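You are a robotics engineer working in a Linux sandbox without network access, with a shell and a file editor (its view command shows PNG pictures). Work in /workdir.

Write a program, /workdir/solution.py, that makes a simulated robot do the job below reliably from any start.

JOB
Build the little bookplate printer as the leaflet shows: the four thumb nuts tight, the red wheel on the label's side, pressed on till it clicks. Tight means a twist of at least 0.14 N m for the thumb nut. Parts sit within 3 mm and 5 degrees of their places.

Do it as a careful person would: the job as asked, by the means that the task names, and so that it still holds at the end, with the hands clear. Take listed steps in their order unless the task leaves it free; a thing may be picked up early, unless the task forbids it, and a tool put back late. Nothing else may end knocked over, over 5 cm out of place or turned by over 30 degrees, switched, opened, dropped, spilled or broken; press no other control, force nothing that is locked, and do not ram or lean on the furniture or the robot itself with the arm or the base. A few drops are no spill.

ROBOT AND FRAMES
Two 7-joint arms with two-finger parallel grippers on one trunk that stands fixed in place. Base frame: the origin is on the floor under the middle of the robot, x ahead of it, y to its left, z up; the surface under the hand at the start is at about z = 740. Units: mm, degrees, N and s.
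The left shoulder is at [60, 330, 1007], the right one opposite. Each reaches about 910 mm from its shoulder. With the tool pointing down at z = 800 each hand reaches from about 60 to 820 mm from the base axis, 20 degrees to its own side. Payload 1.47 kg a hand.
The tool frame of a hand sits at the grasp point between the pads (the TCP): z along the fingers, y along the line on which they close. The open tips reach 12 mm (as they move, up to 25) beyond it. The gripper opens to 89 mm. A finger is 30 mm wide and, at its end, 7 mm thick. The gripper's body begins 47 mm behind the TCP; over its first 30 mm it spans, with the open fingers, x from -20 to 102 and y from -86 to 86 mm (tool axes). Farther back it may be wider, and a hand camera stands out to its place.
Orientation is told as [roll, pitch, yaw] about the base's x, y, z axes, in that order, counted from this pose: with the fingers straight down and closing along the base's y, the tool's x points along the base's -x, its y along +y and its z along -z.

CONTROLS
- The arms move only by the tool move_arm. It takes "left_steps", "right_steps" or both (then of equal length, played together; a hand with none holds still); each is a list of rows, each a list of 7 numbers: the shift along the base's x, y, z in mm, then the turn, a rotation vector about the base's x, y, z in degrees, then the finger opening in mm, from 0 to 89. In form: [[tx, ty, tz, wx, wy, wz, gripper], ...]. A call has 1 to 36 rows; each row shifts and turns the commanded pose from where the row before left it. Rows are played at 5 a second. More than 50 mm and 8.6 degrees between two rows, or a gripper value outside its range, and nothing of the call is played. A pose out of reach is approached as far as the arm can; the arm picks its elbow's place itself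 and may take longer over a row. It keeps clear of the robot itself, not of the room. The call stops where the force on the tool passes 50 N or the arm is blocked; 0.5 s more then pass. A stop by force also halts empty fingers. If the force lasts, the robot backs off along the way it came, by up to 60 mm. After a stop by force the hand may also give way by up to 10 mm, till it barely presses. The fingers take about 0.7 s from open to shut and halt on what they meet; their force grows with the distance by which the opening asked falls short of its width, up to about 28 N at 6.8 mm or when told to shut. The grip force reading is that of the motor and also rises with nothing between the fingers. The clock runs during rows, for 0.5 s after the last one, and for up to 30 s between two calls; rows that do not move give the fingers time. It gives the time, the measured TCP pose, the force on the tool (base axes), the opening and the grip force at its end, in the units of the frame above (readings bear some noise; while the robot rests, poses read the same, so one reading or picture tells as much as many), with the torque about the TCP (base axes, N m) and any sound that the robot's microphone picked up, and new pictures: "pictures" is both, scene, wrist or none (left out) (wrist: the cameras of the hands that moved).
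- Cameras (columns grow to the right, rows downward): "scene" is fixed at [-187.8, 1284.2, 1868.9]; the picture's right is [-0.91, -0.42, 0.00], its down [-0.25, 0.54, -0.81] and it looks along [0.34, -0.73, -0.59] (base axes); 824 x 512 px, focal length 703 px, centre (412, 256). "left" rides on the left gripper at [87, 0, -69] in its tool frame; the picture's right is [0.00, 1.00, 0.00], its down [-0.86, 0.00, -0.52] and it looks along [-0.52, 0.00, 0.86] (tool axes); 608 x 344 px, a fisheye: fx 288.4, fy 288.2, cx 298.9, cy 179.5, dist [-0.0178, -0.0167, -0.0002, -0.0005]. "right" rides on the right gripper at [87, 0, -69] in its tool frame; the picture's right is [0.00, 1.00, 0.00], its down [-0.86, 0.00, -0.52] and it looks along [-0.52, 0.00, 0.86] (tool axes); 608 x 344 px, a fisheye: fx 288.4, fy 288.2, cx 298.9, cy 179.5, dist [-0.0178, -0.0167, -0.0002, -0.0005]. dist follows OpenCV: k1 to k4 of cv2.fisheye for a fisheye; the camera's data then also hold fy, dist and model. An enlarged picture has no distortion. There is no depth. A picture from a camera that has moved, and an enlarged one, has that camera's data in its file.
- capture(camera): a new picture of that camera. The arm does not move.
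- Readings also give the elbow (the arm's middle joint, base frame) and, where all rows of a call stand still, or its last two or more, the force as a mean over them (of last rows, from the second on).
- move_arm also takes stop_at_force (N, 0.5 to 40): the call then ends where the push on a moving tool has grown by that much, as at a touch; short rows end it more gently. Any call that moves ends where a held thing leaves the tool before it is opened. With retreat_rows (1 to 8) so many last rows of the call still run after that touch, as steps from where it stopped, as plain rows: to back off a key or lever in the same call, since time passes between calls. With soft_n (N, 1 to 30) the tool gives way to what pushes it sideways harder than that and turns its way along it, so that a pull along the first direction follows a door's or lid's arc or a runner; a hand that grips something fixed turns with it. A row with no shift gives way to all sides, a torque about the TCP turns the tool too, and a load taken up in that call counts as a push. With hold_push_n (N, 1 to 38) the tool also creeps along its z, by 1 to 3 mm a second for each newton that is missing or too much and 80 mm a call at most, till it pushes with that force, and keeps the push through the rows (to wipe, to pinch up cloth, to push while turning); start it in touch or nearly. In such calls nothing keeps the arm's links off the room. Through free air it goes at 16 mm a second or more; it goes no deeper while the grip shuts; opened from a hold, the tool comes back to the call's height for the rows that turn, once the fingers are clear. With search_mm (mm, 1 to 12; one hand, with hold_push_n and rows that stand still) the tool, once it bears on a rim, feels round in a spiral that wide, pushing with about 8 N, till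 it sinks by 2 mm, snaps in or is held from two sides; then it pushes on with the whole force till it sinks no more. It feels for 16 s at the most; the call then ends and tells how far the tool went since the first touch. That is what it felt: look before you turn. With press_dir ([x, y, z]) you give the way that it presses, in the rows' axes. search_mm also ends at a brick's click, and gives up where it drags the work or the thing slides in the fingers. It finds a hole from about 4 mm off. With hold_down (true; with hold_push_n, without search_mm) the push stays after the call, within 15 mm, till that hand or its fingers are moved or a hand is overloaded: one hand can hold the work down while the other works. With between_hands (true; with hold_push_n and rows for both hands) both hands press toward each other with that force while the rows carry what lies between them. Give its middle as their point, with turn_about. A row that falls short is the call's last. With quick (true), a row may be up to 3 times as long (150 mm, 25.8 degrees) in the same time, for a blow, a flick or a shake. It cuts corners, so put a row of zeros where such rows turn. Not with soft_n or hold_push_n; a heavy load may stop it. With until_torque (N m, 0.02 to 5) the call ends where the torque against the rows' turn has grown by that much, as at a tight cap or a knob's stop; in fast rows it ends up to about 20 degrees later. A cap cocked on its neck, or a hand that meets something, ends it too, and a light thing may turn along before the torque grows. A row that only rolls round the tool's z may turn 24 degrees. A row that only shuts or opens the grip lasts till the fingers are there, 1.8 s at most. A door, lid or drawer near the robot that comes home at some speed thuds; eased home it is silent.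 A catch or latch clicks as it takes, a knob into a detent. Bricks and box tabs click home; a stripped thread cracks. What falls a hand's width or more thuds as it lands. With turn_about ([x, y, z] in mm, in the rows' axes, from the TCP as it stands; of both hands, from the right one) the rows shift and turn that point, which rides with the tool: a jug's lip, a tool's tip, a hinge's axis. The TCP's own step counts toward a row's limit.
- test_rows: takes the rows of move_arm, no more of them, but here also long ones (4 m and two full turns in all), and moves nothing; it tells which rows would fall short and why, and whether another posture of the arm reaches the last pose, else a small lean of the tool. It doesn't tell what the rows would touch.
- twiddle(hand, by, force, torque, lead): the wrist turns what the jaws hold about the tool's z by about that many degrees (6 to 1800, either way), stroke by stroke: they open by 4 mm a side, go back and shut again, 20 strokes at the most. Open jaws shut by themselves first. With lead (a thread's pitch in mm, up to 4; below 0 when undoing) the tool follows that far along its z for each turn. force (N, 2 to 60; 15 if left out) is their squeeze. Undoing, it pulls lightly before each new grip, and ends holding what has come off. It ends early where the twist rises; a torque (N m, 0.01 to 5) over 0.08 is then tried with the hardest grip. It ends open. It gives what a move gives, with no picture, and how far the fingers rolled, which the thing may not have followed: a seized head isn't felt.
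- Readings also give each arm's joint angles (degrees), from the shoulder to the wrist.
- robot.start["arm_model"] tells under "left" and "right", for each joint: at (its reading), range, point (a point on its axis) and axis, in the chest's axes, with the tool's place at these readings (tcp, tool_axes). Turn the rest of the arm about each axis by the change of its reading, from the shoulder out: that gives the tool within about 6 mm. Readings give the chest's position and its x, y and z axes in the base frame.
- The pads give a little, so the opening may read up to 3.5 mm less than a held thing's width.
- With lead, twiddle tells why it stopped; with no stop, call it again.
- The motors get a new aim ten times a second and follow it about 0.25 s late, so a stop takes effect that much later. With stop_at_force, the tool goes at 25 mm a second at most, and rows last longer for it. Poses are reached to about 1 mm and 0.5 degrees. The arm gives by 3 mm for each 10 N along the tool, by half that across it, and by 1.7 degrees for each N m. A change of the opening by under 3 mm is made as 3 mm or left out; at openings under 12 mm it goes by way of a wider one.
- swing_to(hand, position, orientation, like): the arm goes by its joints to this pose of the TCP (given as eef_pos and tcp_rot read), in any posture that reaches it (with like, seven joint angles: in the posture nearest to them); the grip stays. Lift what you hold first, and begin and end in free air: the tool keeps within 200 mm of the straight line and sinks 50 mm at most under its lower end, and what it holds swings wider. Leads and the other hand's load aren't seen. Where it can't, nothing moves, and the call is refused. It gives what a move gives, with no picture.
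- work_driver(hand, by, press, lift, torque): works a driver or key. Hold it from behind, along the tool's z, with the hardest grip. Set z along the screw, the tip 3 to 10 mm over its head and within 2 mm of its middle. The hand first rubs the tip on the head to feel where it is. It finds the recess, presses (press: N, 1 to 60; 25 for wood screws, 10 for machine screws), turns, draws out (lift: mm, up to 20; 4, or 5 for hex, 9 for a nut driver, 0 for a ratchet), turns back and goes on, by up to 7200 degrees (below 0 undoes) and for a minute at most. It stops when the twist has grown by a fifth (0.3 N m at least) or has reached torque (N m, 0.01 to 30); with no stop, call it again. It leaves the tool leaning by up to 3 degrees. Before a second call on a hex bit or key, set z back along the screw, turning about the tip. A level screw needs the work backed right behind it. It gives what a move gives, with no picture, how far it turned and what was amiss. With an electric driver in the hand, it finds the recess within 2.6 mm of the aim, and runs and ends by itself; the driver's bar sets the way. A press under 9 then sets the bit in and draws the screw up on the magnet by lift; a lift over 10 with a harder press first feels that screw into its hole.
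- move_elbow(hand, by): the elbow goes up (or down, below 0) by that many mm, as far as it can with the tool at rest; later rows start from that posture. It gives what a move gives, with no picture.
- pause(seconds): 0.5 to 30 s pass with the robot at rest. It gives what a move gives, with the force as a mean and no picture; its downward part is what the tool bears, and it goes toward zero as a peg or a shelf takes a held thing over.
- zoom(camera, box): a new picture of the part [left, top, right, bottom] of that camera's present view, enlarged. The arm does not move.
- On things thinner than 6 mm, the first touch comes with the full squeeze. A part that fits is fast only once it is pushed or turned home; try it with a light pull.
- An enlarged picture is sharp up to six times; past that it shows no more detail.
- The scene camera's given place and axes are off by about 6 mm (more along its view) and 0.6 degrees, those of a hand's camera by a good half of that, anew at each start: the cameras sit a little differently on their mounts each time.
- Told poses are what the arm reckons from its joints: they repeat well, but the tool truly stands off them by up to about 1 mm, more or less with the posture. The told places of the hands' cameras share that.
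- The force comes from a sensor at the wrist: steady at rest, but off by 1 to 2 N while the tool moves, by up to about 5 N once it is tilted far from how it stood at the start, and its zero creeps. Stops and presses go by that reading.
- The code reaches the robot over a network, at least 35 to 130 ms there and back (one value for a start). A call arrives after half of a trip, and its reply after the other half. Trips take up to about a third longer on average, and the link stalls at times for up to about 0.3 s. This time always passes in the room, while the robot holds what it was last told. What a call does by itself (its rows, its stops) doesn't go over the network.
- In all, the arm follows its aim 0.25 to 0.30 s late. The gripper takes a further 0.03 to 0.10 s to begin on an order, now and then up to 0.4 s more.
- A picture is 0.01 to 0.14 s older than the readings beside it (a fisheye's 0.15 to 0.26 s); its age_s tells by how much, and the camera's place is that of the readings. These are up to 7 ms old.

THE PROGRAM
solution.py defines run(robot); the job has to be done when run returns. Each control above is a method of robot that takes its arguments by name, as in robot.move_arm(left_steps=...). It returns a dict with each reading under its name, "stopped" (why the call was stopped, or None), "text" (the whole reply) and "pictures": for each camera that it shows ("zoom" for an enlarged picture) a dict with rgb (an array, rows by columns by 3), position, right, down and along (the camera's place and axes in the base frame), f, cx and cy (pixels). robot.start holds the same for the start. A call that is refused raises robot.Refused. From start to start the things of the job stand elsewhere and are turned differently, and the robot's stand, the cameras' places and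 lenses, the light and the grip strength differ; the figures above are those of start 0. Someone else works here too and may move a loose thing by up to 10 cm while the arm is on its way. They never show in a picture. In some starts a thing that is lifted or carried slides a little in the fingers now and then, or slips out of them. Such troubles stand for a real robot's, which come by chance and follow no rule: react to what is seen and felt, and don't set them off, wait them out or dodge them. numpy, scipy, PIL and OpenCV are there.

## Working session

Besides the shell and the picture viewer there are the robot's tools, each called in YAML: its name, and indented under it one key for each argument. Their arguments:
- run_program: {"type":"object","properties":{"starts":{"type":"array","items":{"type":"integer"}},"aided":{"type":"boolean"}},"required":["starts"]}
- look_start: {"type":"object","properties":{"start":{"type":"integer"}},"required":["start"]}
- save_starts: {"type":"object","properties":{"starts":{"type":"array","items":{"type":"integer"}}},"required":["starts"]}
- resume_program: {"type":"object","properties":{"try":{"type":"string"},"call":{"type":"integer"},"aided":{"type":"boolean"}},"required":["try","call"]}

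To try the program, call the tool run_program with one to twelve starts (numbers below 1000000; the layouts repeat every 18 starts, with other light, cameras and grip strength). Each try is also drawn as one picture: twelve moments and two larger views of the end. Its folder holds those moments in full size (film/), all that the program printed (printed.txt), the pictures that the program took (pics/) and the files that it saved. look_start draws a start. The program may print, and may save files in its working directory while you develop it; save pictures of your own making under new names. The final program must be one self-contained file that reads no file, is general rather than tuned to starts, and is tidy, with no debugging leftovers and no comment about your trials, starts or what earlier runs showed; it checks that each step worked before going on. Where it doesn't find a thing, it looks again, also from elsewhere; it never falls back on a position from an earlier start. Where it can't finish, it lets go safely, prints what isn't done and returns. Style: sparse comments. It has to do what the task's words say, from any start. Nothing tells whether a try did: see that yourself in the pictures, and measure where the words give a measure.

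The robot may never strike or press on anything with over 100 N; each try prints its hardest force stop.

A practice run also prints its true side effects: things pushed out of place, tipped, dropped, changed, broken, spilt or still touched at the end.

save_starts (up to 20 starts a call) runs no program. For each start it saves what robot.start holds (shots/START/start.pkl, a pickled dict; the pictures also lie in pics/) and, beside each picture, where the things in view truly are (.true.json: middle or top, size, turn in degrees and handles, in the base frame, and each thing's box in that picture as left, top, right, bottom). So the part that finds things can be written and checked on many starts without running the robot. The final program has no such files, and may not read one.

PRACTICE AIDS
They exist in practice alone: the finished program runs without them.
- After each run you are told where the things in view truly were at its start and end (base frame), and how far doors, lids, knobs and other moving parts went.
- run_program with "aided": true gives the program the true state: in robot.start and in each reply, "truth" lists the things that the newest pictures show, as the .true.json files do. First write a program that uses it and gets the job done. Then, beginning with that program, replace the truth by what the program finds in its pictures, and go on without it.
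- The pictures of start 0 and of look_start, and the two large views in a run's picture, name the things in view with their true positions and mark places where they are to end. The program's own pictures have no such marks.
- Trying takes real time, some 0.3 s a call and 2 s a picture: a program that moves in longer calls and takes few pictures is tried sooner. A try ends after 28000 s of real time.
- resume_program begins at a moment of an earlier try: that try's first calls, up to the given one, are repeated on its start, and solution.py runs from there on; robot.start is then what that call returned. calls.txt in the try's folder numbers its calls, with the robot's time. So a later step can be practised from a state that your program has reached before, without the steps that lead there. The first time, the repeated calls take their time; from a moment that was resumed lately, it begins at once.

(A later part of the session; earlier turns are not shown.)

```bash
cd /workdir && sed -n 1,420p solution.py
```

```text
"""Builds the little bookplate printer. Units: mm, degrees, N; poses are 4 x 4 matrices in the base frame."""
import collections
import contextlib
import functools
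import itertools
import math

import cv2
import numpy as np
from scipy.spatial.transform import Rotation

X, Y, Z = np.eye(3)
DOWN = np.diag([-1.0, 1.0, -1.0])


def turn(axis, degrees):
    return Rotation.from_rotvec(np.radians(degrees) * np.asarray(axis, float)).as_matrix()


def rotvec(R):
    return np.degrees(Rotation.from_matrix(R).as_rotvec())


def pose(p=(0, 0, 0), R=np.eye(3)):
    T = np.eye(4)
    T[:3, :3], T[:3, 3] = R, p
    return T


def inv(T):
    return pose(-T[:3, :3].T @ T[:3, 3], T[:3, :3].T)


def apply(T, points):
    return np.asarray(points, float) @ T[:3, :3].T + T[:3, 3]


def shifted(T, d):
    return pose(T[:3, 3] + d, T[:3, :3])


def unit(v):
    return v / (np.linalg.norm(v, axis=-1, keepdims=True) + 1e-12)


def heading(v):
    return math.degrees(math.atan2(v[1], v[0]))


def angle(a, b):
    return math.degrees(math.acos(np.clip(unit(a) @ unit(b), -1, 1)))


def wrap(degrees):
    return (degrees + 180) % 360 - 180


def hand_pose(p, yaw, pitch=0.0):
    """Fingers down, the camera behind them seen along yaw; a pitch below 0 points the fingers ahead."""
    return pose(p, turn(Z, yaw) @ turn(Y, pitch) @ DOWN)


# ---------------------------------------------------------------- edge models and their fitting

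TONES = np.array([[1 / 3, 1.2, 0], [1 / 3, -1.2, 0.7], [1 / 3, 0, -0.7]], np.float32)
SLANTS, BRIGHT = 12, 125


class Shape:
    """Sampled edges (point, tangent, two face normals, mark), round sides, and the boxes that it fills.

    The mark says how much an edge tells about which way round a part lies.
    """

    def __init__(self):
        self.rows = np.zeros((0, 13))
        self.sides = []
        self.boxes = []

    def add(self, p, t, n1, n2, mark=0):
        cols = [np.broadcast_to(np.asarray(v, float), p.shape) for v in (p, t, n1, n2)]
        self.rows = np.vstack([self.rows, np.hstack(cols + [np.full((len(p), 1), mark)])])

    def line(self, a, b, n1, n2, step=2.0, mark=0):
        a, b = np.asarray(a, float), np.asarray(b, float)
        n = max(2, int(np.linalg.norm(b - a) / step))
        self.add(a + np.outer((np.arange(n) + 0.5) / n, b - a), unit(b - a), n1, n2, mark)

    def ring(self, centre, radius, face, n=24, solid=False, arc=(0, 360), u=None, mark=0):
        face = np.asarray(face, float)
        u = unit(np.cross(face, X if abs(face[0]) < 0.9 else Y)) if u is None else u
        a = np.radians(arc[0] + (arc[1] - arc[0]) * (np.arange(n) + 0.5) / n)
        out = np.outer(np.cos(a), u) + np.outer(np.sin(a), np.cross(face, u))
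        self.add(centre + radius * out, np.cross(face, out), face, out if solid else face, mark)

    def side(self, a, b, radius, step=2.0, mark=0):
        self.sides.append((np.asarray(a, float), np.asarray(b, float), radius, step, mark))

    def block(self, centre, size, step=2.0, margin=1.0, bevel=0.0, keep=lambda p: np.ones(len(p), bool)):
        centre, half = np.asarray(centre, float), np.asarray(size, float) / 2
        first = len(self.rows)
        for k in range(3):
            along, u, v = np.roll(np.eye(3), -k, 0)
            for su, sv in itertools.product((-1, 1), repeat=2):
                mid, reach = centre + (su * u + sv * v) * (half - bevel), along * (half - margin)
                self.line(mid - reach, mid + reach, su * u, sv * v, step)
        new = self.rows[first:]
        self.rows = np.vstack([self.rows[:first], new[keep(new[:, :3])]])
        self.boxes.append((pose(centre), half))

    def seen_from(self, eye):
        """Points, tangents and marks of the edges that face the eye."""
        look = unit(eye - self.rows[:, :3])
        facing = np.maximum((look * self.rows[:, 6:9]).sum(1), (look * self.rows[:, 9:12]).sum(1))
        rows = [self.rows[facing > 0.1][:, [0, 1, 2, 3, 4, 5, 12]]]
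        for a, b, radius, step, mark in self.sides:
            axis, n = unit(b - a), max(2, int(np.linalg.norm(b - a) / step))
            out = eye - a - axis * ((eye - a) @ axis)
            c = radius / max(np.linalg.norm(out), 1e-6)
            if c < 0.8:
                for s in (-1, 1):
                    p = a + radius * (c * unit(out) + s * math.sqrt(1 - c * c) * np.cross(axis, unit(out)))
                    p = p + np.outer((np.arange(n) + 0.5) / n, b - a)
                    rows.append(np.hstack([p, np.tile(np.append(axis, mark), (n, 1))]))
        rows = np.vstack(rows)
        return rows[:, :3], rows[:, 3:6], rows[:, 6]

    def placed(self, T):
        return [(T @ B, half) for B, half in self.boxes]


def corners(boxes, grow=0.0):
    signs = np.array(list(itertools.product((-1, 1), repeat=3)))
    return np.vstack([apply(B, signs * (half + grow)) for B, half in boxes])


def within(points, boxes, grow=0.0):
    out = np.zeros(len(points), bool)
    for B, half in boxes:
        out |= (np.abs(apply(inv(B), points)) < half + grow).all(1)
    return out


def hidden(points, eye, boxes, grow=0.0):
    """Which points lie behind one of the boxes."""
    out = np.zeros(len(points), bool)
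    for B, half in boxes:
        p, e = (points - B[:3, 3]) @ B[:3, :3], (eye - B[:3, 3]) @ B[:3, :3]
        d = e - p
        d[np.abs(d) < 1e-9] = 1e-9
        t0, t1 = (-half - grow - p) / d, (half + grow - p) / d
        enter, leave = np.minimum(t0, t1).max(1), np.maximum(t0, t1).min(1)
        out |= (enter < leave) & (leave > 0) & (enter < 1)
    return out


class View:
    """An enlarged picture with its camera's pose and the boxes that stand in its way."""

    def __init__(self, picture, camera, blockers=()):
        self.rgb = np.ascontiguousarray(picture["rgb"])
        self.f, self.mid = picture["f"], np.array([picture["cx"], picture["cy"]]) - 0.5
        self.R, self.eye = camera[:3, :3], camera[:3, 3]
        self.blockers = list(blockers)
        self.smooth = cv2.GaussianBlur(self.rgb.astype(np.float32), (0, 0), 0.7) + 10

    def project(self, points):
        c = (points - self.eye) @ self.R
        return self.f * c[..., :2] / np.maximum(c[..., 2:], 1.0) + self.mid

    def rays(self, uv):
        q = (np.asarray(uv, float) - self.mid) / self.f
        return np.concatenate([q, np.ones(q.shape[:-1] + (1,))], -1) @ self.R.T

    def on_plane(self, uv, z):
        d = self.rays(uv)
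        return self.eye + d * ((z - self.eye[2]) / np.minimum(d[..., 2:], -1e-3))

    def inside(self, uv, margin=3):
        h, w = self.rgb.shape[:2]
        return (uv >= margin).all(-1) & (uv[..., 0] < w - margin) & (uv[..., 1] < h - margin)

    def sample(self, image, uv):
        flat = uv.reshape(len(uv), -1, 2).astype(np.float32)
        out = cv2.remap(image, flat[..., 0], flat[..., 1], cv2.INTER_LINEAR, borderMode=cv2.BORDER_REPLICATE)
        return out.reshape(uv.shape[:-1] + image.shape[2:])

    def cover(self, boxes, grow=0.0):
        """The pixels that these boxes take up."""
        mask = np.zeros(self.rgb.shape[:2], np.uint8)
        for box in boxes:
            uv = np.clip(self.project(corners([box], grow)), -2e4, 2e4)
            if ((corners([box]) - self.eye) @ self.R[:, 2]).max() > 1:
                cv2.fillConvexPoly(mask, cv2.convexHull(np.rint(uv).astype(np.int32)), 1)
        return mask > 0

    def distances(self):
        """For each slant of an edge, how many quarter pixels the nearest such edge is away."""
        tones = np.log(self.smooth) @ TONES
        gx, gy = cv2.Sobel(tones, -1, 1, 0), cv2.Sobel(tones, -1, 0, 1)
        strongest = (gx * gx + gy * gy).argmax(2)[..., None]
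        gx, gy = (np.take_along_axis(g, strongest, 2)[..., 0] for g in (gx, gy))
        edge = cv2.Canny((125 * gx).astype(np.int16), (125 * gy).astype(np.int16), 22, 36, L2gradient=True) > 0
        slant = np.arctan2(gx, -gy) * SLANTS / np.pi
        near = [edge & (np.abs((slant - k + SLANTS / 2) % SLANTS - SLANTS / 2) < 1.3) for k in range(SLANTS)]
        return np.array([np.minimum(4 * cv2.distanceTransform(np.uint8(~m), cv2.DIST_L2, 3), 255) for m in near], np.uint8)

    def edges(self, shape, T, blockers=()):
        """Visible edge points in the room, their pixels, normals in the picture and marks."""
        p, t, marks = shape.seen_from(apply(inv(T), self.eye))
        p, t = apply(T, p), t @ T[:3, :3].T
        uv = self.project(p)
        ok = self.inside(uv) & ~hidden(p, self.eye, self.blockers, 0.5)
        ok &= ~hidden(p, self.eye, shape.placed(T) + list(blockers), -0.8)
        p, t, uv = p[ok], t[ok], uv[ok]
        along = unit(self.project(p + 0.1 * t) - uv)
        return p, uv, along[:, ::-1] * [-1, 1], marks[ok]

    def search(self, uv, normal, reach):
        """Offset along the normal and strength of the best edge near each pixel."""
        steps = np.arange(-math.ceil(reach) - 2, math.ceil(reach) + 3.0)
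        along = normal[:, ::-1] * [-1, 1]
        grid = uv[:, None] + steps[:, None] * normal[:, None]
        profile = sum(self.sample(self.smooth, grid + k * along[:, None]) for k in (-2, -1, 0, 1, 2))
        level = profile.mean(1, keepdims=True)
        profile = (profile / np.minimum(level, 5 * BRIGHT)) @ TONES
        slope = np.linalg.norm(profile[:, 2:] - profile[:, :-2], axis=2) / 2
        a, b, c = slope[:, :-2], slope[:, 1:-1], slope[:, 2:]
        at = steps[2:-2]
        merit = np.sqrt(np.minimum(b, 0.25)) * np.exp(-0.5 * (at / reach) ** 2) * ((b >= a) & (b > c))
        k, i = merit.argmax(1), np.arange(len(uv))
        a, b, c = a[i, k], b[i, k], c[i, k]
        offset = at[k] + np.clip(0.5 * (c - a) / np.maximum(2 * b - a - c, 1e-6), -0.5, 0.5)
        return offset, np.where(merit[i, k] > 0, b, 0.0)


def trust(strength):
    return np.clip((strength - 0.012) / 0.03, 0, 1)


def fit(pairs, T0, sigma, reaches=(8, 5, 3, 2, 2), blockers=(), start=None, axes=np.eye(3)):
    """Fits a pose to the edges in (view, shape) pairs. sigma: how far it may shift along and turn about the axes."""
    T = (T0 if start is None else start).copy()
    Q = np.kron(np.eye(2), T0[:3, :3].T @ axes)
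    prior = Q @ np.diag(1 / np.asarray(sigma, float) ** 2) @ Q.T
    for reach in reaches:
        J, r, w = [], [], []
        for view, shape in pairs:
            p, uv, normal, _ = view.edges(shape, T, blockers)
            if len(p):
                offset, strength = view.search(uv, normal, reach)
                pull = np.stack([((view.project(p + 0.01 * a) - uv) * normal).sum(1) * 100 for a in T[:3, :3].T], 1)
                J.append(np.hstack([pull, np.radians(np.cross(apply(inv(T), p), pull))]))
                r.append(offset)
                w.append(trust(strength))
        if not J:
            break
        J, r, w = np.vstack(J), np.concatenate(r), np.concatenate(w)
        D = inv(T0) @ T
        gone, step = np.append(D[:3, 3], rotvec(D[:3, :3])), np.zeros(6)
        for scale in (reach, 0.5 * reach, 0.35 * reach, 0.35 * reach):
            k = 0.3 * w / (1 + ((r - J @ step) / scale) ** 2) ** 2
            step = np.linalg.solve(J.T @ (k[:, None] * J) + prior, J.T @ (k * r) - prior @ gone)
        T = T @ pose(step[:3], turn(step[3:], 1))
    return T


def evidence(pairs, T, blockers=(), tolerance=1.5):
    """For each visible model edge, how well the pictures show it (0 to 1), and its mark."""
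    hits, marked = [np.zeros(0)], [np.zeros(0)]
    for view, shape in pairs:
        _, uv, normal, marks = view.edges(shape, T, blockers)
        if len(uv):
            offset, strength = view.search(uv, normal, tolerance + 1)
            hits.append(trust(strength) * (np.abs(offset) < tolerance))
            marked.append(marks)
    return np.concatenate(hits), np.concatenate(marked)


def support(pairs, T, blockers=(), enough=25):
    """The share of the visible model edges that the pictures show; less if there are few of them."""
    hits = evidence(pairs, T, blockers)[0]
    return hits.sum() / max(len(hits), enough)


# ---------------------------------------------------------------- the gripper and the parts

RODS = [(a, b) for b in (43, -43) for a in (-30, 30)]
ROD_TOP, PLATE_TOP, DECK = 112.0, 60.0, 14.0
TABLE, MAT = 740.0, np.array([280.0, 860.0, 9.0])


def tip(gap):
    """How far the finger tips reach beyond the TCP."""
    return float(np.interp(gap, [0, 16, 26, 32, 40, 50, 58, 70, 89], [24.3, 25.2, 25.1, 24.7, 24.0, 22.7, 21.0, 18.4, 12.2]))


def finger_shape(gap):
    shape, end = Shape(), tip(gap) - 0.003 * gap
    for s in (-1, 1):
        y = s * 0.505 * gap
        shape.line([15.7, y + s * 7.1, end - 4], [15.7, y + s * 7.1, end - (14 if gap > 60 else 11)], X, X, 0.7)
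        shape.line([14.7, y + s * 2.7, end - 1], [14.7, y + s * 6.3, end - 1], X, X, 0.5)
        shape.line([11, y, end - 1.15], [-11, y, end - 1.15], X, X, 1)
        shape.line([-15, y, end - 5], [-15, y, end - 30], X, X, 1)
    return shape


def span(low, high):
    low, high = np.asarray(low, float), np.asarray(high, float)
    return pose((low + high) / 2), np.abs(high - low) / 2


def gripper_boxes(gap, camera=True):
    end, y = tip(gap), gap / 2
    boxes = [span((-23, -50, -70), (23, 50, -45)), span((-34, -47, -140), (34, 47, -70))]
    for s in (-1, 1):
        boxes += [span((-16, s * y, end - 42), (16, s * (y + 7.2), end)),
                  span((-9, s * y, end - 42), (9, s * (y + 13), end - 10)),
                  span((-13, s * (y + 3), end - 60), (13, s * (y + 24), end - 36)),
                  span((-10, s * (y + 20), end - 76), (10, s * (50 + 0.84 * y), end - 50))]
    if camera:
        boxes += [span((-54, -17, -122), (-30, 17, -78)), span((-48, -48, -260), (48, 48, -140)),
                  span((20, -14, -128), (80, 14, -47)), (pose((96, 0, -80), turn(Y, -31)), np.array([14, 17, 13.0]))]
    return boxes


def bar_shape(height, notches):
    shape, half = Shape(), height / 2
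    shape.block((0, 0, 0), (84, 16, height), 1.5, bevel=0.15,
                keep=lambda p: (abs(p[:, 0]) > 7.4) | ~np.isin(np.sign(p[:, 2]), notches))
    for s, a in itertools.product((-1, 1), repeat=2):
        shape.ring((a * 30.1, 0, s * half), 4.8, s * Z, 20, mark=1)
        if s in notches:
            shape.line((a * 6.6, -7, s * half), (a * 6.6, 7, s * half), s * Z, s * Z, 1.5, mark=3)
            shape.ring((0, a * 8, s * half), 6.5, a * Y, 12, arc=(-75, 75), u=-s * Z, mark=1)
    return shape


def nut_shape():
    """The origin is the middle of the head; the collar is below it."""
    shape = Shape()
    for s in (-1, 1):
        shape.ring((0, 0, s * 4.5), 12.8, s * Z, 36, solid=True)
    shape.side((0, 0, -4), (0, 0, 4), 12.8, 1.2)
    shape.ring((0, 0, 4.5), 4.3, Z, 24, mark=1)
    shape.ring((0, 0, -8.5), 4.3, -Z, 24, mark=1)
    shape.ring((0, 0, -8.5), 8.0, -Z, 30, solid=True, mark=1)
    shape.side((0, 0, -8.2), (0, 0, -4.8), 8.0, 1.0, mark=1)
    shape.boxes = [(pose(R=turn(Z, a)), np.array([12.5, 5.2, 4.5])) for a in (0, 45, 90, 135)]
    return shape


def roller_shape(reach):
    """The axis is x; the stub at +x ends at reach."""
    shape = Shape()
    for s, end in ((-1, 53), (1, reach)):
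        shape.ring((s * 32.8, 0, 0), 15.8, s * X, 36, solid=True)
        shape.ring((s * (end - 0.3), 0, 0), 5.4, s * X, 16, solid=True)
        shape.side((s * 35, 0, 0), (s * (end - 2), 0, 0), 5.9, 1.5)
    shape.side((-31, 0, 0), (31, 0, 0), 16)
    shape.boxes = [(pose(R=turn(X, a)), np.array([33, 14.7, 6.1])) for a in (0, 45, 90, 135)]
    shape.boxes.append(span((-53, -4.5, -4.5), (reach, 4.5, 4.5)))
    return shape


def slab_shape(size):
    shape = Shape()
    shape.block((0, 0, 0), size, 2.5, 2.0, 0.3)
    shape.rows[:, 12] = np.abs(shape.rows[:, 4]) > 0.5
    return shape


def mat_shape():
    """The origin is the middle of its top."""
    shape = Shape()
    shape.block((0, 0, -MAT[2] / 2), MAT, 8, 8, keep=lambda p: p[:, 2] > -1)
    return shape


def wheel_shape():
    """The origin is the middle of the rim; the hub is below it."""
    shape = Shape()
    shape.ring((0, 0, -21.6), 11, -Z, 30, solid=True, mark=2)
    shape.side((0, 0, -21), (0, 0, -8), 10.85, 1.5, mark=2)
    for s in (-1, 1):
        shape.ring((0, 0, s * 3.5), 29, s * Z, 60, solid=True)
        shape.ring((0, 0, s * 6.5), 25.9, s * Z, 48)
    shape.ring((0, 0, 7.9), 6.9, Z, 20, solid=True, mark=1)
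    shape.boxes = [(pose(R=turn(Z, a)), np.array([26.5, 11, 6])) for a in (0, 45, 90, 135)]
    shape.boxes.append(span((-8, -8, -21.5), (8, 8, 0)))
    return shape


def base_shape():
    """The origin is under its middle; x runs along it and the label faces -y."""
    shape = Shape()
    shape.block((0, 0, 6.9), (209.5, 115.6, 13.4), 3, 4)
    for s in (-1, 1):
        shape.block((s * 68.2, 0, 32.9), (11.5, 67.7, 37.8), 3, 4)
    for a, b in RODS:
        shape.side((a, b, 16), (a, b, 109), 3.95, 2)
        shape.ring((a, b, ROD_TOP), 3, Z, 12)
        shape.boxes.append(span((a - 3.4, b - 3.4, DECK), (a + 3.4, b + 3.4, ROD_TOP)))
        shape.boxes.append((pose((68.2 * np.sign(a), 31.8 * np.sign(b), 54)), np.array([5.7, 2.1, 2])))
    return shape


SHAPES = {"base": base_shape(), "bearing": bar_shape(22, [1]), "block": bar_shape(46, [-1, 1]),
          "cap": bar_shape(16, [-1]), "nut": nut_shape(), "short roller": roller_shape(53),
          "long roller": roller_shape(78), "plate": slab_shape((190, 56, 8)), "felt": slab_shape((110, 52, 5)),
          "wheel": wheel_shape(), "mat": mat_shape()}
BARS = {"bearing": 22.0, "block": 46.0, "cap": 16.0}
ROUND, SLABS, EITHER_WAY = ("nut", "wheel"), ("plate", "felt"), ("block", "plate", "felt")


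# ---------------------------------------------------------------- arms

SPARE = np.array([15, 15, 15, 42, 15, 15, 22])
```

```bash
cd /workdir && sed -n 420,900p solution.py
```

```text
SPARE = np.array([15, 15, 15, 42, 15, 15, 22])


class Trouble(Exception):
    """A step did not work as planned."""


def split_yaw(R):
    """R as a turn about the vertical after the smallest tilt."""
    q = Rotation.from_matrix(R @ DOWN).as_quat()
    yaw = math.degrees(2 * math.atan2(q[2], q[3]))
    return yaw, rotvec(turn(Z, -yaw) @ R @ DOWN)


class Arm:
    def __init__(self, robot, name):
        self.robot, self.name, self.side = robot, name, 1 if name == "left" else -1
        self.read(robot.start)
        self.opening, self.held, self.hold, self.width = 89.0, None, None, 0.0
        model = robot.start["arm_model"][name]
        chest = pose(robot.start["chest position"], np.array(robot.start["chest axes"]).T)
        self.points, self.axes = apply(chest, model["point"]), unit(np.array(model["axis"]) @ chest[:3, :3].T)
        self.zero, self.limits = np.array(model["at"]), np.array(model["range"])
        self.tool = chest @ pose(model["tcp"], Rotation.from_matrix(np.array(model["tool_axes"]).T).as_matrix())
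        self.shoulder, self.missed = self.points[0], []
        self.lens = robot.start["pictures"][name]
        self.told = inv(self.T) @ camera_pose(self.lens)
        self.camera, self.sureness = self.told, 0.0

    def read(self, reply):
        n = self.name
        self.T = pose(reply[n + "_eef_pos"], Rotation.from_euler("xyz", reply[n + "_tcp_rot"], degrees=True).as_matrix() @ DOWN)
        self.force, self.moment = np.array(reply[n + "_force"]), np.array(reply[n + "_moment"])
        self.gap, self.joints = reply[n + "_finger_gap"], np.array(reply[n + "_joint angles"])
        self.reply = reply
        return reply

    @property
    def at(self):
        return self.T[:3, 3].copy()

    def chain(self, q):
        """The tool's pose and each joint's point and axis at these angles."""
        M, points, axes = np.eye(4), [], []
        for p, a, change in zip(self.points, self.axes, q - self.zero):
            points.append(apply(M, p))
            axes.append(M[:3, :3] @ a)
            R = cv2.Rodrigues(a * math.radians(change))[0]
            M = M @ pose(p - R @ p, R)
        return M @ self.tool, np.array(points), np.array(axes)

    def wrist(self, T):
        return T[:3, 3] - 200 * T[:3, 2] - self.shoulder

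    def wound(self, T):
        """The yaw of a pose counted from the shoulder's direction, the way that the last joint winds: 0 to 360."""
        return (self.side * (split_yaw(T[:3, :3])[0] - heading(self.wrist(T)))) % 360

    def solve(self, T, spare=1.0):
        """Joint angles with the elbow up that reach T with some room to spare, or None."""
        wrist = self.wrist(T)
        from_trunk = math.hypot(wrist[0], max(self.side * wrist[1], 0), wrist[2])
        if from_trunk < 110 + 90 * spare or sum(np.linalg.norm(wrist - other) < 45 for other in self.missed) > 1:
            return None
        q = np.array([10 - self.side * heading(wrist), 15, -15, 100, 0, 65, self.wound(T) - 180])
        for _ in range(40):
            M, points, axes = self.chain(q)
            error = np.append(T[:3, 3] - M[:3, 3], 5 * rotvec(T[:3, :3] @ M[:3, :3].T))
            if np.abs(error).max() < 0.5:
                inside = (q > self.limits[:, 0] + spare * SPARE) & (q < self.limits[:, 1] - spare * np.minimum(SPARE, 22))
                return q if inside.all() else None
            J = np.vstack([np.radians(np.cross(axes, M[:3, 3] - points)).T, 5 * axes.T])
            step = J.T @ np.linalg.solve(J @ J.T + 0.02 * np.eye(6), error)
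            q = q + step * min(1, 20 / np.abs(step).max())
        return None

    def twisted(self):
        """Whether the wrist has flipped over, which costs reach."""
        q = self.solve(self.T, 0)
        return q is not None and abs(q[4] - self.joints[4]) > 110

    def play(self, rows, **options):
        """Plays rows, in several calls if need be; tells whether they were stopped."""
        for first in range(0, len(rows), 36):
            part = [[float(v) for v in row] for row in rows[first:first + 36]]
            reply = self.read(self.robot.move_arm(**{self.name + "_steps": part}, pictures="none", **options))
            self.opening = part[-1][6]
            self.feel()
            if reply["stopped"]:
                return True
        return False

    def feel(self):
        if self.held and self.gap < self.width - 5.5:
            kind, self.held = self.held.kind, None
            raise Trouble(f"the {kind} slipped out of the fingers")

    def route(self, goals, pace):
        """The poses on the way through the goals; wide turns go the way that the last joint allows."""
        poses, T, wound = [], self.T, self.wound(self.T)
        wound += 360 * round((self.joints[6] + 180 - wound) / 360)
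        for goal in goals:
            (yaw0, tilt0), (yaw1, tilt1) = split_yaw(T[:3, :3]), split_yaw(goal[:3, :3])
            sweep = wrap(yaw1 - yaw0)
            if abs(sweep) > 12:
                sweep += 360 * round((self.side * (self.wound(goal) - wound) - sweep) / 360)
            d = goal[:3, 3] - T[:3, 3]
            n = max(1, math.ceil(max(np.linalg.norm(d) / pace, (abs(sweep) + np.linalg.norm(tilt1 - tilt0)) / 8)))
            poses += [pose(T[:3, 3] + d * k, turn(Z, yaw0 + sweep * k) @ turn(tilt0 + (tilt1 - tilt0) * k, 1) @ DOWN)
                      for k in np.arange(1, n + 1) / n]
            T, wound = goal, self.wound(goal)
        return poses

    def go(self, *goals, gap=None, pace=40.0, settle=0, **options):
        gap, poses = self.opening if gap is None else gap, [self.T] + self.route(goals, pace)
        rows = [[*(b - a)[:3, 3], *rotvec(b[:3, :3] @ a[:3, :3].T), gap] for a, b in zip(poses, poses[1:])]
        return self.play(rows + [[0] * 6 + [gap]] * settle, **options)

    def shift(self, d, pace=40.0, gap=None, settle=0, **options):
        gap, n = self.opening if gap is None else gap, max(1, math.ceil(np.linalg.norm(d) / pace))
        return self.play([[*(np.asarray(d) / n), 0, 0, 0, gap]] * n + [[0] * 6 + [gap]] * settle, **options)

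    def press(self, force, way=-Z, rows=2, **options):
        self.play([[0] * 6 + [self.opening]] * rows, hold_push_n=force, press_dir=[float(v) for v in way], **options)

    def swing(self, T):
        """Goes to a pose in the usual posture."""
        q, angles = self.solve(T), Rotation.from_matrix(T[:3, :3] @ DOWN).as_euler("xyz", degrees=True)
        try:
            self.read(self.robot.swing_to(hand=self.name, position=T[:3, 3].tolist(), orientation=angles.tolist(),
                                          **({} if q is None else {"like": q.tolist()})))
        except self.robot.Refused:
            self.go(T)

    def off(self, T):
        """How far the tool is from a pose, in mm or degrees."""
        return max(np.linalg.norm(T[:3, 3] - self.at), np.linalg.norm(rotvec(T[:3, :3] @ self.T[:3, :3].T)))

    def grip(self, gap):
        self.play([[0] * 6 + [gap]] * 2)

    def rest(self, seconds=0.5):
        self.read(self.robot.pause(seconds=seconds))
        self.feel()

    def boxes(self, T=None, gap=None, camera=True):
        T = self.T if T is None else T
        return [(T @ B, half) for B, half in gripper_boxes(self.gap if gap is None else gap, camera)]

    def pixels(self, points):
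        """Where points of the room lie in the fisheye picture."""
        c = apply(inv(self.T @ self.camera), points)
        r = np.hypot(c[..., 0], c[..., 1]) + 1e-9
        t = np.arctan2(r, c[..., 2])
        t = t * (1 + sum(k * np.minimum(t, 1.3) ** (2 * i + 2) for i, k in enumerate(self.lens["dist"])))
        return c[..., :2] * (t / r)[..., None] * [self.lens["f"], self.lens["fy"]] + [self.lens["cx"], self.lens["cy"]]

    def zoom(self, points):
        """An enlarged picture that takes in these points."""
        height, width = self.lens["rgb"].shape[:2]
        uv = self.pixels(np.asarray(points, float))
        low = np.clip(uv.min(0) - 6, 0, [width - 60, height - 60])
        high = np.clip(uv.max(0) + 6, low + 60, [width, height])
        return self.robot.zoom(camera=self.name, box=[int(v) for v in (*low, *high)])["pictures"]["zoom"]

    def view(self, points):
        return View(self.zoom(points), self.T @ self.camera, self.boxes(camera=False))

    def calibrate(self):
        """Finds the camera's place on the hand from pictures of the fingers."""
        pairs = []
        for gap in (40, 89):
            self.grip(gap)
            self.rest()
            shape = finger_shape(self.gap)
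            frame = [(x, s * (gap / 2 + 16), z) for x, z in ((22, 32), (-15, -20)) for s in (-1, 1)]
            pairs.append((View(self.zoom(apply(self.T, frame)), self.told), shape))
        offsets = sorted(itertools.product((0, -2.5, 2.5, -5, 5), (0, -2.5, 2.5, -5, 5), (0, -6, 6)), key=np.linalg.norm)
        for offset in offsets:
            start = pose(self.told[:3, :3] @ offset)
            T = fit(pairs, np.eye(4), (4, 4, 5, 0.25, 0.25, 0.25), (24, 16, 12, 8, 5, 3, 2), start=start)
            share = support(pairs, T)
            if share > self.sureness:
                self.camera, self.sureness = inv(T) @ self.told, share
            if share > 0.93:
                break


def camera_pose(picture):
    axes = np.stack([picture["right"], picture["down"], picture["along"]], 1)
    return pose(picture["position"], Rotation.from_matrix(axes).as_matrix())


# ---------------------------------------------------------------- clearances and grasps

def clearances(first, second, enough=30.0):
    """For each of the second boxes a lower bound of its distance from the first; below 0 where they overlap."""
    out = np.full(len(second), float(enough))
    if not first or not second:
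        return out
    (A, a), (B, b) = ((np.array([box[0] for box in boxes]), np.array([box[1] for box in boxes])) for boxes in (first, second))
    local = np.einsum("nmi,mij->nmj", A[:, None, :3, 3] - B[None, :, :3, 3], B[:, :3, :3])
    rough = np.linalg.norm(np.maximum(np.abs(local) - b, 0), axis=2) - np.linalg.norm(a, axis=1)[:, None]
    i, j = np.nonzero(rough < enough)
    u, v = A[i, :3, :3].transpose(0, 2, 1), B[j, :3, :3].transpose(0, 2, 1)
    across = np.cross(u[:, :, None], v[:, None]).reshape(-1, 9, 3)
    axes = np.concatenate([u, v, across / np.maximum(np.linalg.norm(across, axis=2, keepdims=True), 1e-3)], 1)
    apart = np.abs(np.einsum("nki,ni->nk", axes, A[i, :3, 3] - B[j, :3, 3]))
    apart -= np.einsum("nkj,nj->nk", np.abs(np.einsum("nki,nji->nkj", axes, u)), a[i])
    apart -= np.einsum("nkj,nj->nk", np.abs(np.einsum("nki,nji->nkj", axes, v)), b[j])
    apart[np.linalg.norm(axes, axis=2) < 0.99] = -1e3
    np.minimum.at(out, j, apart.max(1))
    return out


def clearance(first, second, enough=30.0):
    return float(clearances(first, second, enough).min(initial=enough))


def back(T, distance):
    return T @ pose((0, 0, -distance))


def upward(T):
    return [back(T, 70), back(T, 45), shifted(T, 30 * Z)]


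def clear_of_rods(T):
    top = max(30, TABLE + MAT[2] + ROD_TOP + 70 - T[2, 3])
    return [shifted(T, k * top * Z) for k in (1, 0.6, 0.3)] + [back(T, 70), back(T, 45)]


Plan = collections.namedtuple("Plan", "cost thing arm grasp goal first_gap last_gap")


class Grasp:
    """A pose of the tool in a part's frame."""

    def __init__(self, closing, approach, tips, width, cost):
        R = np.stack([np.cross(closing, approach), closing, approach], 1)
        self.G, self.width, self.cost = pose(tips - approach * tip(width), R), width, cost


def grasp_family(closing, way, width, depths, pitches=(0,), offsets=(0,), about=0.0):
    """Grasps from one way: the tips go to a depth past the part's origin, the hand pitches about the closing line."""
    out = []
    for s, (k, depth), pitch, offset in itertools.product((1, -1), enumerate(depths), pitches, offsets):
        approach = turn(closing, pitch) @ way
        tips = way * about + approach * (depth - about) + offset * np.cross(closing, way)
        out.append(Grasp(s * closing, approach, tips, width, 2 * k + 0.1 * abs(pitch) + 0.25 * abs(offset - offsets[0])))
    return out


def fitting_grasps(kind):
    """The grasps in which a part can be put in its place, cheapest first."""
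    if kind in BARS:
        depths = [min(13, BARS[kind] - 5) - BARS[kind] / 2, 8.5 - BARS[kind] / 2]
        families = [grasp_family(Y, -Z, 16, depths, (0, -15, 15), (0, -14, 14), depths[0])]
    elif kind == "nut":
        families = [grasp_family(turn(Z, a) @ Y, -Z, 25.5, (5, 3)) for a in range(0, 180, 30)]
    elif kind == "wheel":
        families = [grasp_family(turn(Z, a) @ Y, -Z, 58, depths, pitches, about=about) for a in range(0, 180, 15)
                    for depths, pitches, about in (((8, 4), (-45, 45, -60, 60, -90, 90), 0), ((0,), (-110, 110, -120, 120), -7))]
    elif kind in SLABS:
        width, depths, offset = (56, (2.5,), 63) if kind == "plate" else (52, (5, 1.4), 59)
        families = [grasp_family(Y, -Z, width, depths, (0, -15, 15), (s * offset, s * 48)) for s in (-1, 1)]
    else:
        ways = [turn(X, a) @ -Z for a in range(-40, 41, 10)]
        families = [grasp_family(np.cross(way, X), way, 32, (9, 6), (0, -10, 10, -25, 25)) for way in ways]
    return sorted(sum(families, []), key=lambda grasp: grasp.cost)


def pinches(kind):
    """The ways to squeeze a part: the closing line, the width, and the points that a pad can bear on."""
    if kind in ROUND:
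        line = np.outer(np.linspace(-4.2, 4.2, 9), Z)
        return [(turn(Z, a) @ Y, 25.5 if kind == "nut" else 58, line) for a in range(0, 180, 30)]
    if kind.endswith("roller"):
        return [(turn(X, a) @ Y, 32, np.outer(np.arange(-30, 31, 2), X)) for a in (0, -20, 20, -40, 40)]
    half = SHAPES[kind].boxes[0][1]
    grid = np.array(list(itertools.product(*(np.linspace(0.5 - h, h - 0.5, 11) for h in half))))
    return [(axis, 2 * half @ axis, grid[np.abs(grid @ axis) < 1e-6]) for axis in (Y, Z, X) if half @ axis < 43]


def faces(kind, closing, tilts):
    """The directions in a part that point up when it lies at one of the tilts with the closing line level."""
    if kind.endswith("roller"):
        return [np.cross(X, closing)]
    side, over = Y if closing[2] else np.cross(closing, Z), 0 if kind in EITHER_WAY else 180
    ups = [up for up, tilt in ((Z, 0), (side, 90), (-side, 90), (-Z, over)) if tilt in tilts and abs(up @ closing) < 0.01]
    return [up for up in ups if kind in ROUND or not up[0]]


def carrying_grasps(thing, room, tilts):
    """Grasps for laying a part on the mat at one of the tilts, cheapest first.

    With each come the part's pose over the mat as it is let go, and the pose that it tips into.
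    """
    now, edge, out = thing.T[2, :3], thing.shape.rows[:, :3], []
    near = [box for box, clear in zip(room, clearances(thing.boxes(), room, 50)) if clear < 50]
    depth, offset = (v.ravel() for v in np.meshgrid(np.arange(-34, 13.0), np.arange(-36, 37, 3.0)))
    for (closing, width, face), pitch in itertools.product(pinches(thing.kind), range(-70, 71, 10)):
        approach = turn(closing, pitch) @ unit(closing * (closing @ now) - now)
        if approach @ now > -0.33:
            continue
        across, hand = np.cross(closing, approach), corners(gripper_boxes(min(89, width + 5)))
        tips = np.outer(depth, approach) + np.outer(offset, across)
        sunk = depth[:, None] - face @ approach
        bearing = (sunk > 0.8) & (sunk < 20) & (np.abs(offset[:, None] - face @ across) < 14)
        share = bearing / np.maximum(bearing.sum(1, keepdims=True), 1)
        spread = np.sqrt(np.maximum(share @ (face ** 2).sum(1) - ((share @ face) ** 2).sum(1), 1e-6))
        lever = np.linalg.norm(np.cross(share @ face, now), axis=1)
        ends = np.array(list(itertools.product((-16, 0, 16), (-width / 2 - 9.7, width / 2 + 9.7), (0, -20))))
        fingers = tips[:, None] + np.vstack([ends, ends * [1, (width + 5) / (width + 19.4), 1]]) @ [across, closing, approach]
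        usable = (spread > 1) & (lever < 5 * spread) & ~((sunk > 45) & (np.abs(offset[:, None] - face @ across) < 90)).any(1)
        usable[usable] = ~within(apply(thing.T, fingers[usable].reshape(-1, 3)), near, 1.2).reshape(-1, 24).any(1)
        for up in faces(thing.kind, closing, tilts) if usable.any() else ():
            leeway = TIPPING.get(thing.kind, (0, 0))[int(up[2] < 0.5)] * np.sign(np.cross(up, now) @ closing) * (angle(up, now) > 40)
            for lean in {0, leeway / 2, leeway}:
                held_up = turn(closing, lean) @ up
                drop = np.maximum((edge @ held_up).min() + 1.2 - (fingers @ held_up).min(1), 0)
                strain = 0.003 * (pitch ** 2 + angle(approach, -held_up) ** 2) + 0.1 * abs(lean) + 4 * (width > 80)
                cost = strain + 14 / spread + 0.25 * lever + drop + 0.05 * np.abs(offset)
                for band in (offset < -13, np.abs(offset) < 13, offset > 13) if approach @ held_up < -0.33 else ():
                    for k in sorted(np.flatnonzero(usable & band & (drop < 7)), key=cost.__getitem__)[:1]:
                        released, resting = (pose(-(edge @ u).min() * Z, np.array([np.cross(closing, u), closing, u])) for u in (held_up, up))
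                        released = pose(R=turn(X, 15 * (thing.kind in SLABS and width < 10))) @ released
                        for grasp in (Grasp(s * closing, approach, tips[k], width, cost[k]) for s in (1, -1)):
                            height = max(drop[k], 1.5 - apply(released @ grasp.G, hand)[:, 2].min())
                            grasp.cost += height - drop[k]
                            out += [(grasp, shifted(released, height * Z), resting)] if height < 7 else []
    return sorted(out, key=lambda option: option[0].cost)


GRASPS = {kind: fitting_grasps(kind) for kind in SHAPES if kind not in ("base", "mat")}
SUPPORTS = [grasp_family(Y, -Z, 68, (-36,), (0, -15, 15, -30, 30), (-s * 68,), -36) for s in (-1, 1)]
ENDS = {"plate": [grasp for s in (-1, 1) for grasp in grasp_family(Y, -Z, 56, (2.5,), (0, -15, 15), (s * 95,))],
        "felt": [grasp for s in (-1, 1) for grasp in grasp_family(Y, -Z, 52, (0.8,), (0,), (s * 59, s * 63))]}
# How far from standing upright, and from lying on its side, a part may be let go and still tip that way.
TIPPING = {"nut": (36, 12), "cap": (28, 28), "bearing": (26, 36), "block": (10, 0)}


# ---------------------------------------------------------------- finding things

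CELL, LEAFLET = 4.0, 440.0
# The share of its edges from which a part counts as surely seen.
SURE = 0.55
COLOURS = {"base": "green", "plate": "pale", "felt": "pale", "long roller": "pale", "short roller": "grey",
           "wheel": "red", "block": "green", "bearing": "brass", "cap": "black", "nut": "brass"}
FAMILY = {"pale": "grey", "black": "grey"}
UPRIGHT, SIDE, OVER = np.eye(3), turn(X, 90), turn(X, 180)
# How each kind can lie on a flat top, with the height of its origin.
RESTS = {"base": [(UPRIGHT, 0)], "plate": [(UPRIGHT, 4), (OVER, 4)], "felt": [(UPRIGHT, 2.5), (OVER, 2.5)],
         "long roller": [(UPRIGHT, 16)], "short roller": [(UPRIGHT, 16)],
         "wheel": [(UPRIGHT, 21.5), (SIDE, 29), (OVER, 7)], "nut": [(UPRIGHT, 8.5), (SIDE, 12.8), (OVER, 4.5)]}
RESTS.update({kind: [(UPRIGHT, h / 2), (SIDE, 8), (SIDE.T, 8), (OVER, h / 2)] for kind, h in BARS.items()})
# The heights of the battens and cradles that some parts are laid out on.
SPACERS = {"plate": 8, "felt": 8, "long roller": 2, "short roller": 2}
# Other ways round that look much the same.
TWINS = {"bearing": [SIDE, SIDE.T, OVER], "cap": [SIDE, SIDE.T, OVER], "nut": [OVER], "wheel": [OVER],
         "long roller": [turn(Z, 180)]}


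class Thing:
    def __init__(self, kind, T, flat=True, share=1.0):
        self.kind, self.shape, self.share = kind, SHAPES[kind], share
        self.lay(T, flat)

    def lay(self, T, flat):
        """Sets the pose; of the poses that look the same it takes the most upright one."""
        R = T[:3, :3]
        if self.kind.endswith("roller") and abs(R[2, 0]) < 0.99:
            y = unit(np.cross(Z, R[:, 0]))
            R = np.stack([R[:, 0], y, np.cross(R[:, 0], y)], 1)
        elif self.kind in ROUND:
            y = unit(np.cross(Z, R[:, 2]) if abs(R[2, 2]) < 0.999 else np.cross(R[:, 2], X))
            R = np.stack([np.cross(y, R[:, 2]), y, R[:, 2]], 1)
        elif self.kind in EITHER_WAY and R[2, 2] < -0.5:
            R = R @ OVER
        self.T, self.flat = pose(T[:3, 3], R), flat

    def boxes(self, T=None):
        return self.shape.placed(self.T if T is None else T)


def ramp(values, low, high):
    return np.clip((values - low) / (high - low), 0, 1)


def tints(view, mat):
    """How much each pixel looks like each colour, judged against the mat."""
    logs = np.log(view.smooth - 6)
    on_mat = view.cover(SHAPES["mat"].placed(mat), -4) & ~view.cover(view.blockers)
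    shown = logs[on_mat] if on_mat.any() else logs.reshape(-1, 3)
    warm = np.minimum(shown[:, 0] - shown[:, 1], shown[:, 1] - shown[:, 2])
    r, g, b = np.moveaxis(logs - np.median(shown[warm >= np.percentile(warm, 40)], 0), 2, 0)
    green = ramp(g - r, 0.24, 0.34) * ramp(-r, -0.25, -0.1)
    grey = ramp(b - r, 0.08, 0.2) * (1 - green)
    brass = np.maximum(ramp(g - b, 0.14, 0.28), ramp(2 * g - b - r, 0.16, 0.3)) * (1 - green)
    return {"green": green, "grey": grey, "black": grey * ramp(-g, -0.15, 0.05), "pale": grey * ramp(g, -0.3, -0.05),
            "brass": brass, "red": ramp(r - g - 0.6 * np.maximum(g - b, 0), 0.25, 0.5)}


def outline(views, shape, R, p, blur, count=60):
    """For many poses at once, how well the shape's edges lie on edges in the pictures (0 to 1)."""
    rows = shape.rows[np.linspace(0, len(shape.rows) - 1, count).astype(int)].astype(np.float32)
    R, p = R.astype(np.float32), p.astype(np.float32)
    points, tangents = rows[:, :3] @ R.transpose(0, 2, 1) + p[:, None], rows[:, 3:6] @ R.transpose(0, 2, 1)
    hits, seen = np.zeros(len(p)), np.full(len(p), 0.15 * count)
    for view in views:
        near = np.flatnonzero(view.inside(view.project(p), -0.3 * np.ptp(rows[:, :3], axis=0).max()))
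        eye = ((view.eye - p[near])[:, None] @ R[near])[:, 0]
        facing = [eye @ n.T - (n * rows[:, :3]).sum(1) > 0.1 * np.linalg.norm(eye, axis=1)[:, None] for n in (rows[:, 6:9], rows[:, 9:12])]
        uv = view.project(points[near])
        along = view.project(points[near] + tangents[near]) - uv
        weight = (facing[0] | facing[1]) * view.inside(uv) * np.where(facing[0] & facing[1], 0.5, 1)
        u, v = np.moveaxis(np.rint(uv).astype(int) * (weight > 0)[..., None], 2, 0)
        slant = np.rint(np.arctan2(along[..., 1], along[..., 0]) * SLANTS / np.pi).astype(int) % SLANTS
        width = 4 * blur * np.maximum(1, 0.6 * view.f / np.linalg.norm(view.eye - p[near], axis=1))[:, None]
        hits[near] += (weight / (1 + (view.distances[slant, v, u] / width) ** 2)).sum(1)
        seen[near] += weight.sum(1)
    return hits / seen


def evolve(score, R, p, spread, rng, axes=np.eye(3), rounds=5, keep=40, brood=16):
    """Improves the best of many poses by trying others round them; returns them best first, with their scores."""
    for k in range(rounds):
        merit = np.concatenate([score(R[i:i + 1500], p[i:i + 1500], 3.5 * 0.8 ** k) for i in range(0, len(p), 1500)])
        order = np.argsort(-merit)
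        cells = np.hstack([np.rint(p / spread[:3].max() / 1.5), np.rint(3 * np.abs(R[:, :, 0]))])[order]
        best = order[np.sort(np.unique(cells, axis=0, return_index=True)[1])[:keep]]
        if k == rounds - 1:
            return [(pose(p[i], R[i]), merit[i]) for i in best]
        noise = rng.normal(size=(len(best), brood, 6)) * spread * 0.75 ** k * np.linspace(0, 1, brood)[:, None] ** 0.5
        R = Rotation.from_rotvec(np.radians(noise[..., 3:].reshape(-1, 3) @ axes.T)).as_matrix() @ np.repeat(R[best], brood, 0)
        p = (p[best, None] + noise[..., :3] @ axes.T).reshape(-1, 3)


def guesses(view, shape, T, spread, axes=np.eye(3)):
    """A few poses round T where the outline suits the picture."""
    rng, spread = np.random.default_rng(0), np.asarray(spread, float)
    noise = rng.normal(size=(1500, 6)) * spread
    R, p = Rotation.from_rotvec(np.radians(noise[:, 3:] @ axes.T)).as_matrix() @ T[:3, :3], T[:3, 3] + noise[:, :3] @ axes.T
    found = evolve(lambda R, p, blur: outline([view], shape, R, p, blur, 120), R, p, spread / 3, rng, axes)
    return [U for U, _ in found[:5:2]]


def track(view, shape, T, spread, sigma, blockers=(), axes=np.eye(3)):
    """The pose near T that one picture shows, and the share of its edges seen."""
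    pairs, best, reaches = [(view, shape)], (T, 0.0), (12, 8, 5, 3, 2, 2)
    for start, first in [(T, 0), (T, 3)] + [(U, 0) for U in guesses(view, shape, T, spread, axes)]:
        U = fit(pairs, T, sigma, reaches[first:], blockers, start, axes)
        share = support(pairs, U, blockers)
        if share > best[1] + 0.03:
            best = U, share
    return best


def find_mat(views):
    """The mat's pose, from its edges and from the lighter wood beyond its ends, and the share of edges seen."""
    shape, light = SHAPES["mat"], [np.log(view.smooth.sum(2)) for view in views]
    ends = np.array([[(x, s * (MAT[1] / 2 + d), 0) for x in range(-120, 121, 30) for s in (-1, 1)] for d in (-14, 14)])

    def score(R, p, blur):
        merit = outline(views, shape, R, p, blur)
        for view, image in zip(views, light):
            inner, outer = (view.project(row @ R.transpose(0, 2, 1) + p[:, None]) for row in ends)
            rise = np.clip(view.sample(image, outer) - view.sample(image, inner), -0.15, 0.15)
            merit += (rise * (view.inside(inner) & view.inside(outer))).mean(1)
        return merit

    grid = np.array(list(itertools.product(range(330, 800, 8), range(-300, 301, 12), range(-8, 9, 2))), float)
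    R = Rotation.from_rotvec(np.radians(grid[:, 2:]) * Z).as_matrix()
    p = np.column_stack([grid[:, :2], np.full(len(grid), TABLE + MAT[2])])
    found = evolve(score, R, p, np.array([5, 8, 0, 0, 0, 1]), np.random.default_rng(0))
    pairs = [(view, shape) for view in views]
    T = fit(pairs, found[0][0], (10, 10, 0.01, 0.01, 0.01, 2))
    return T, support(pairs, T)


class Bench:
```

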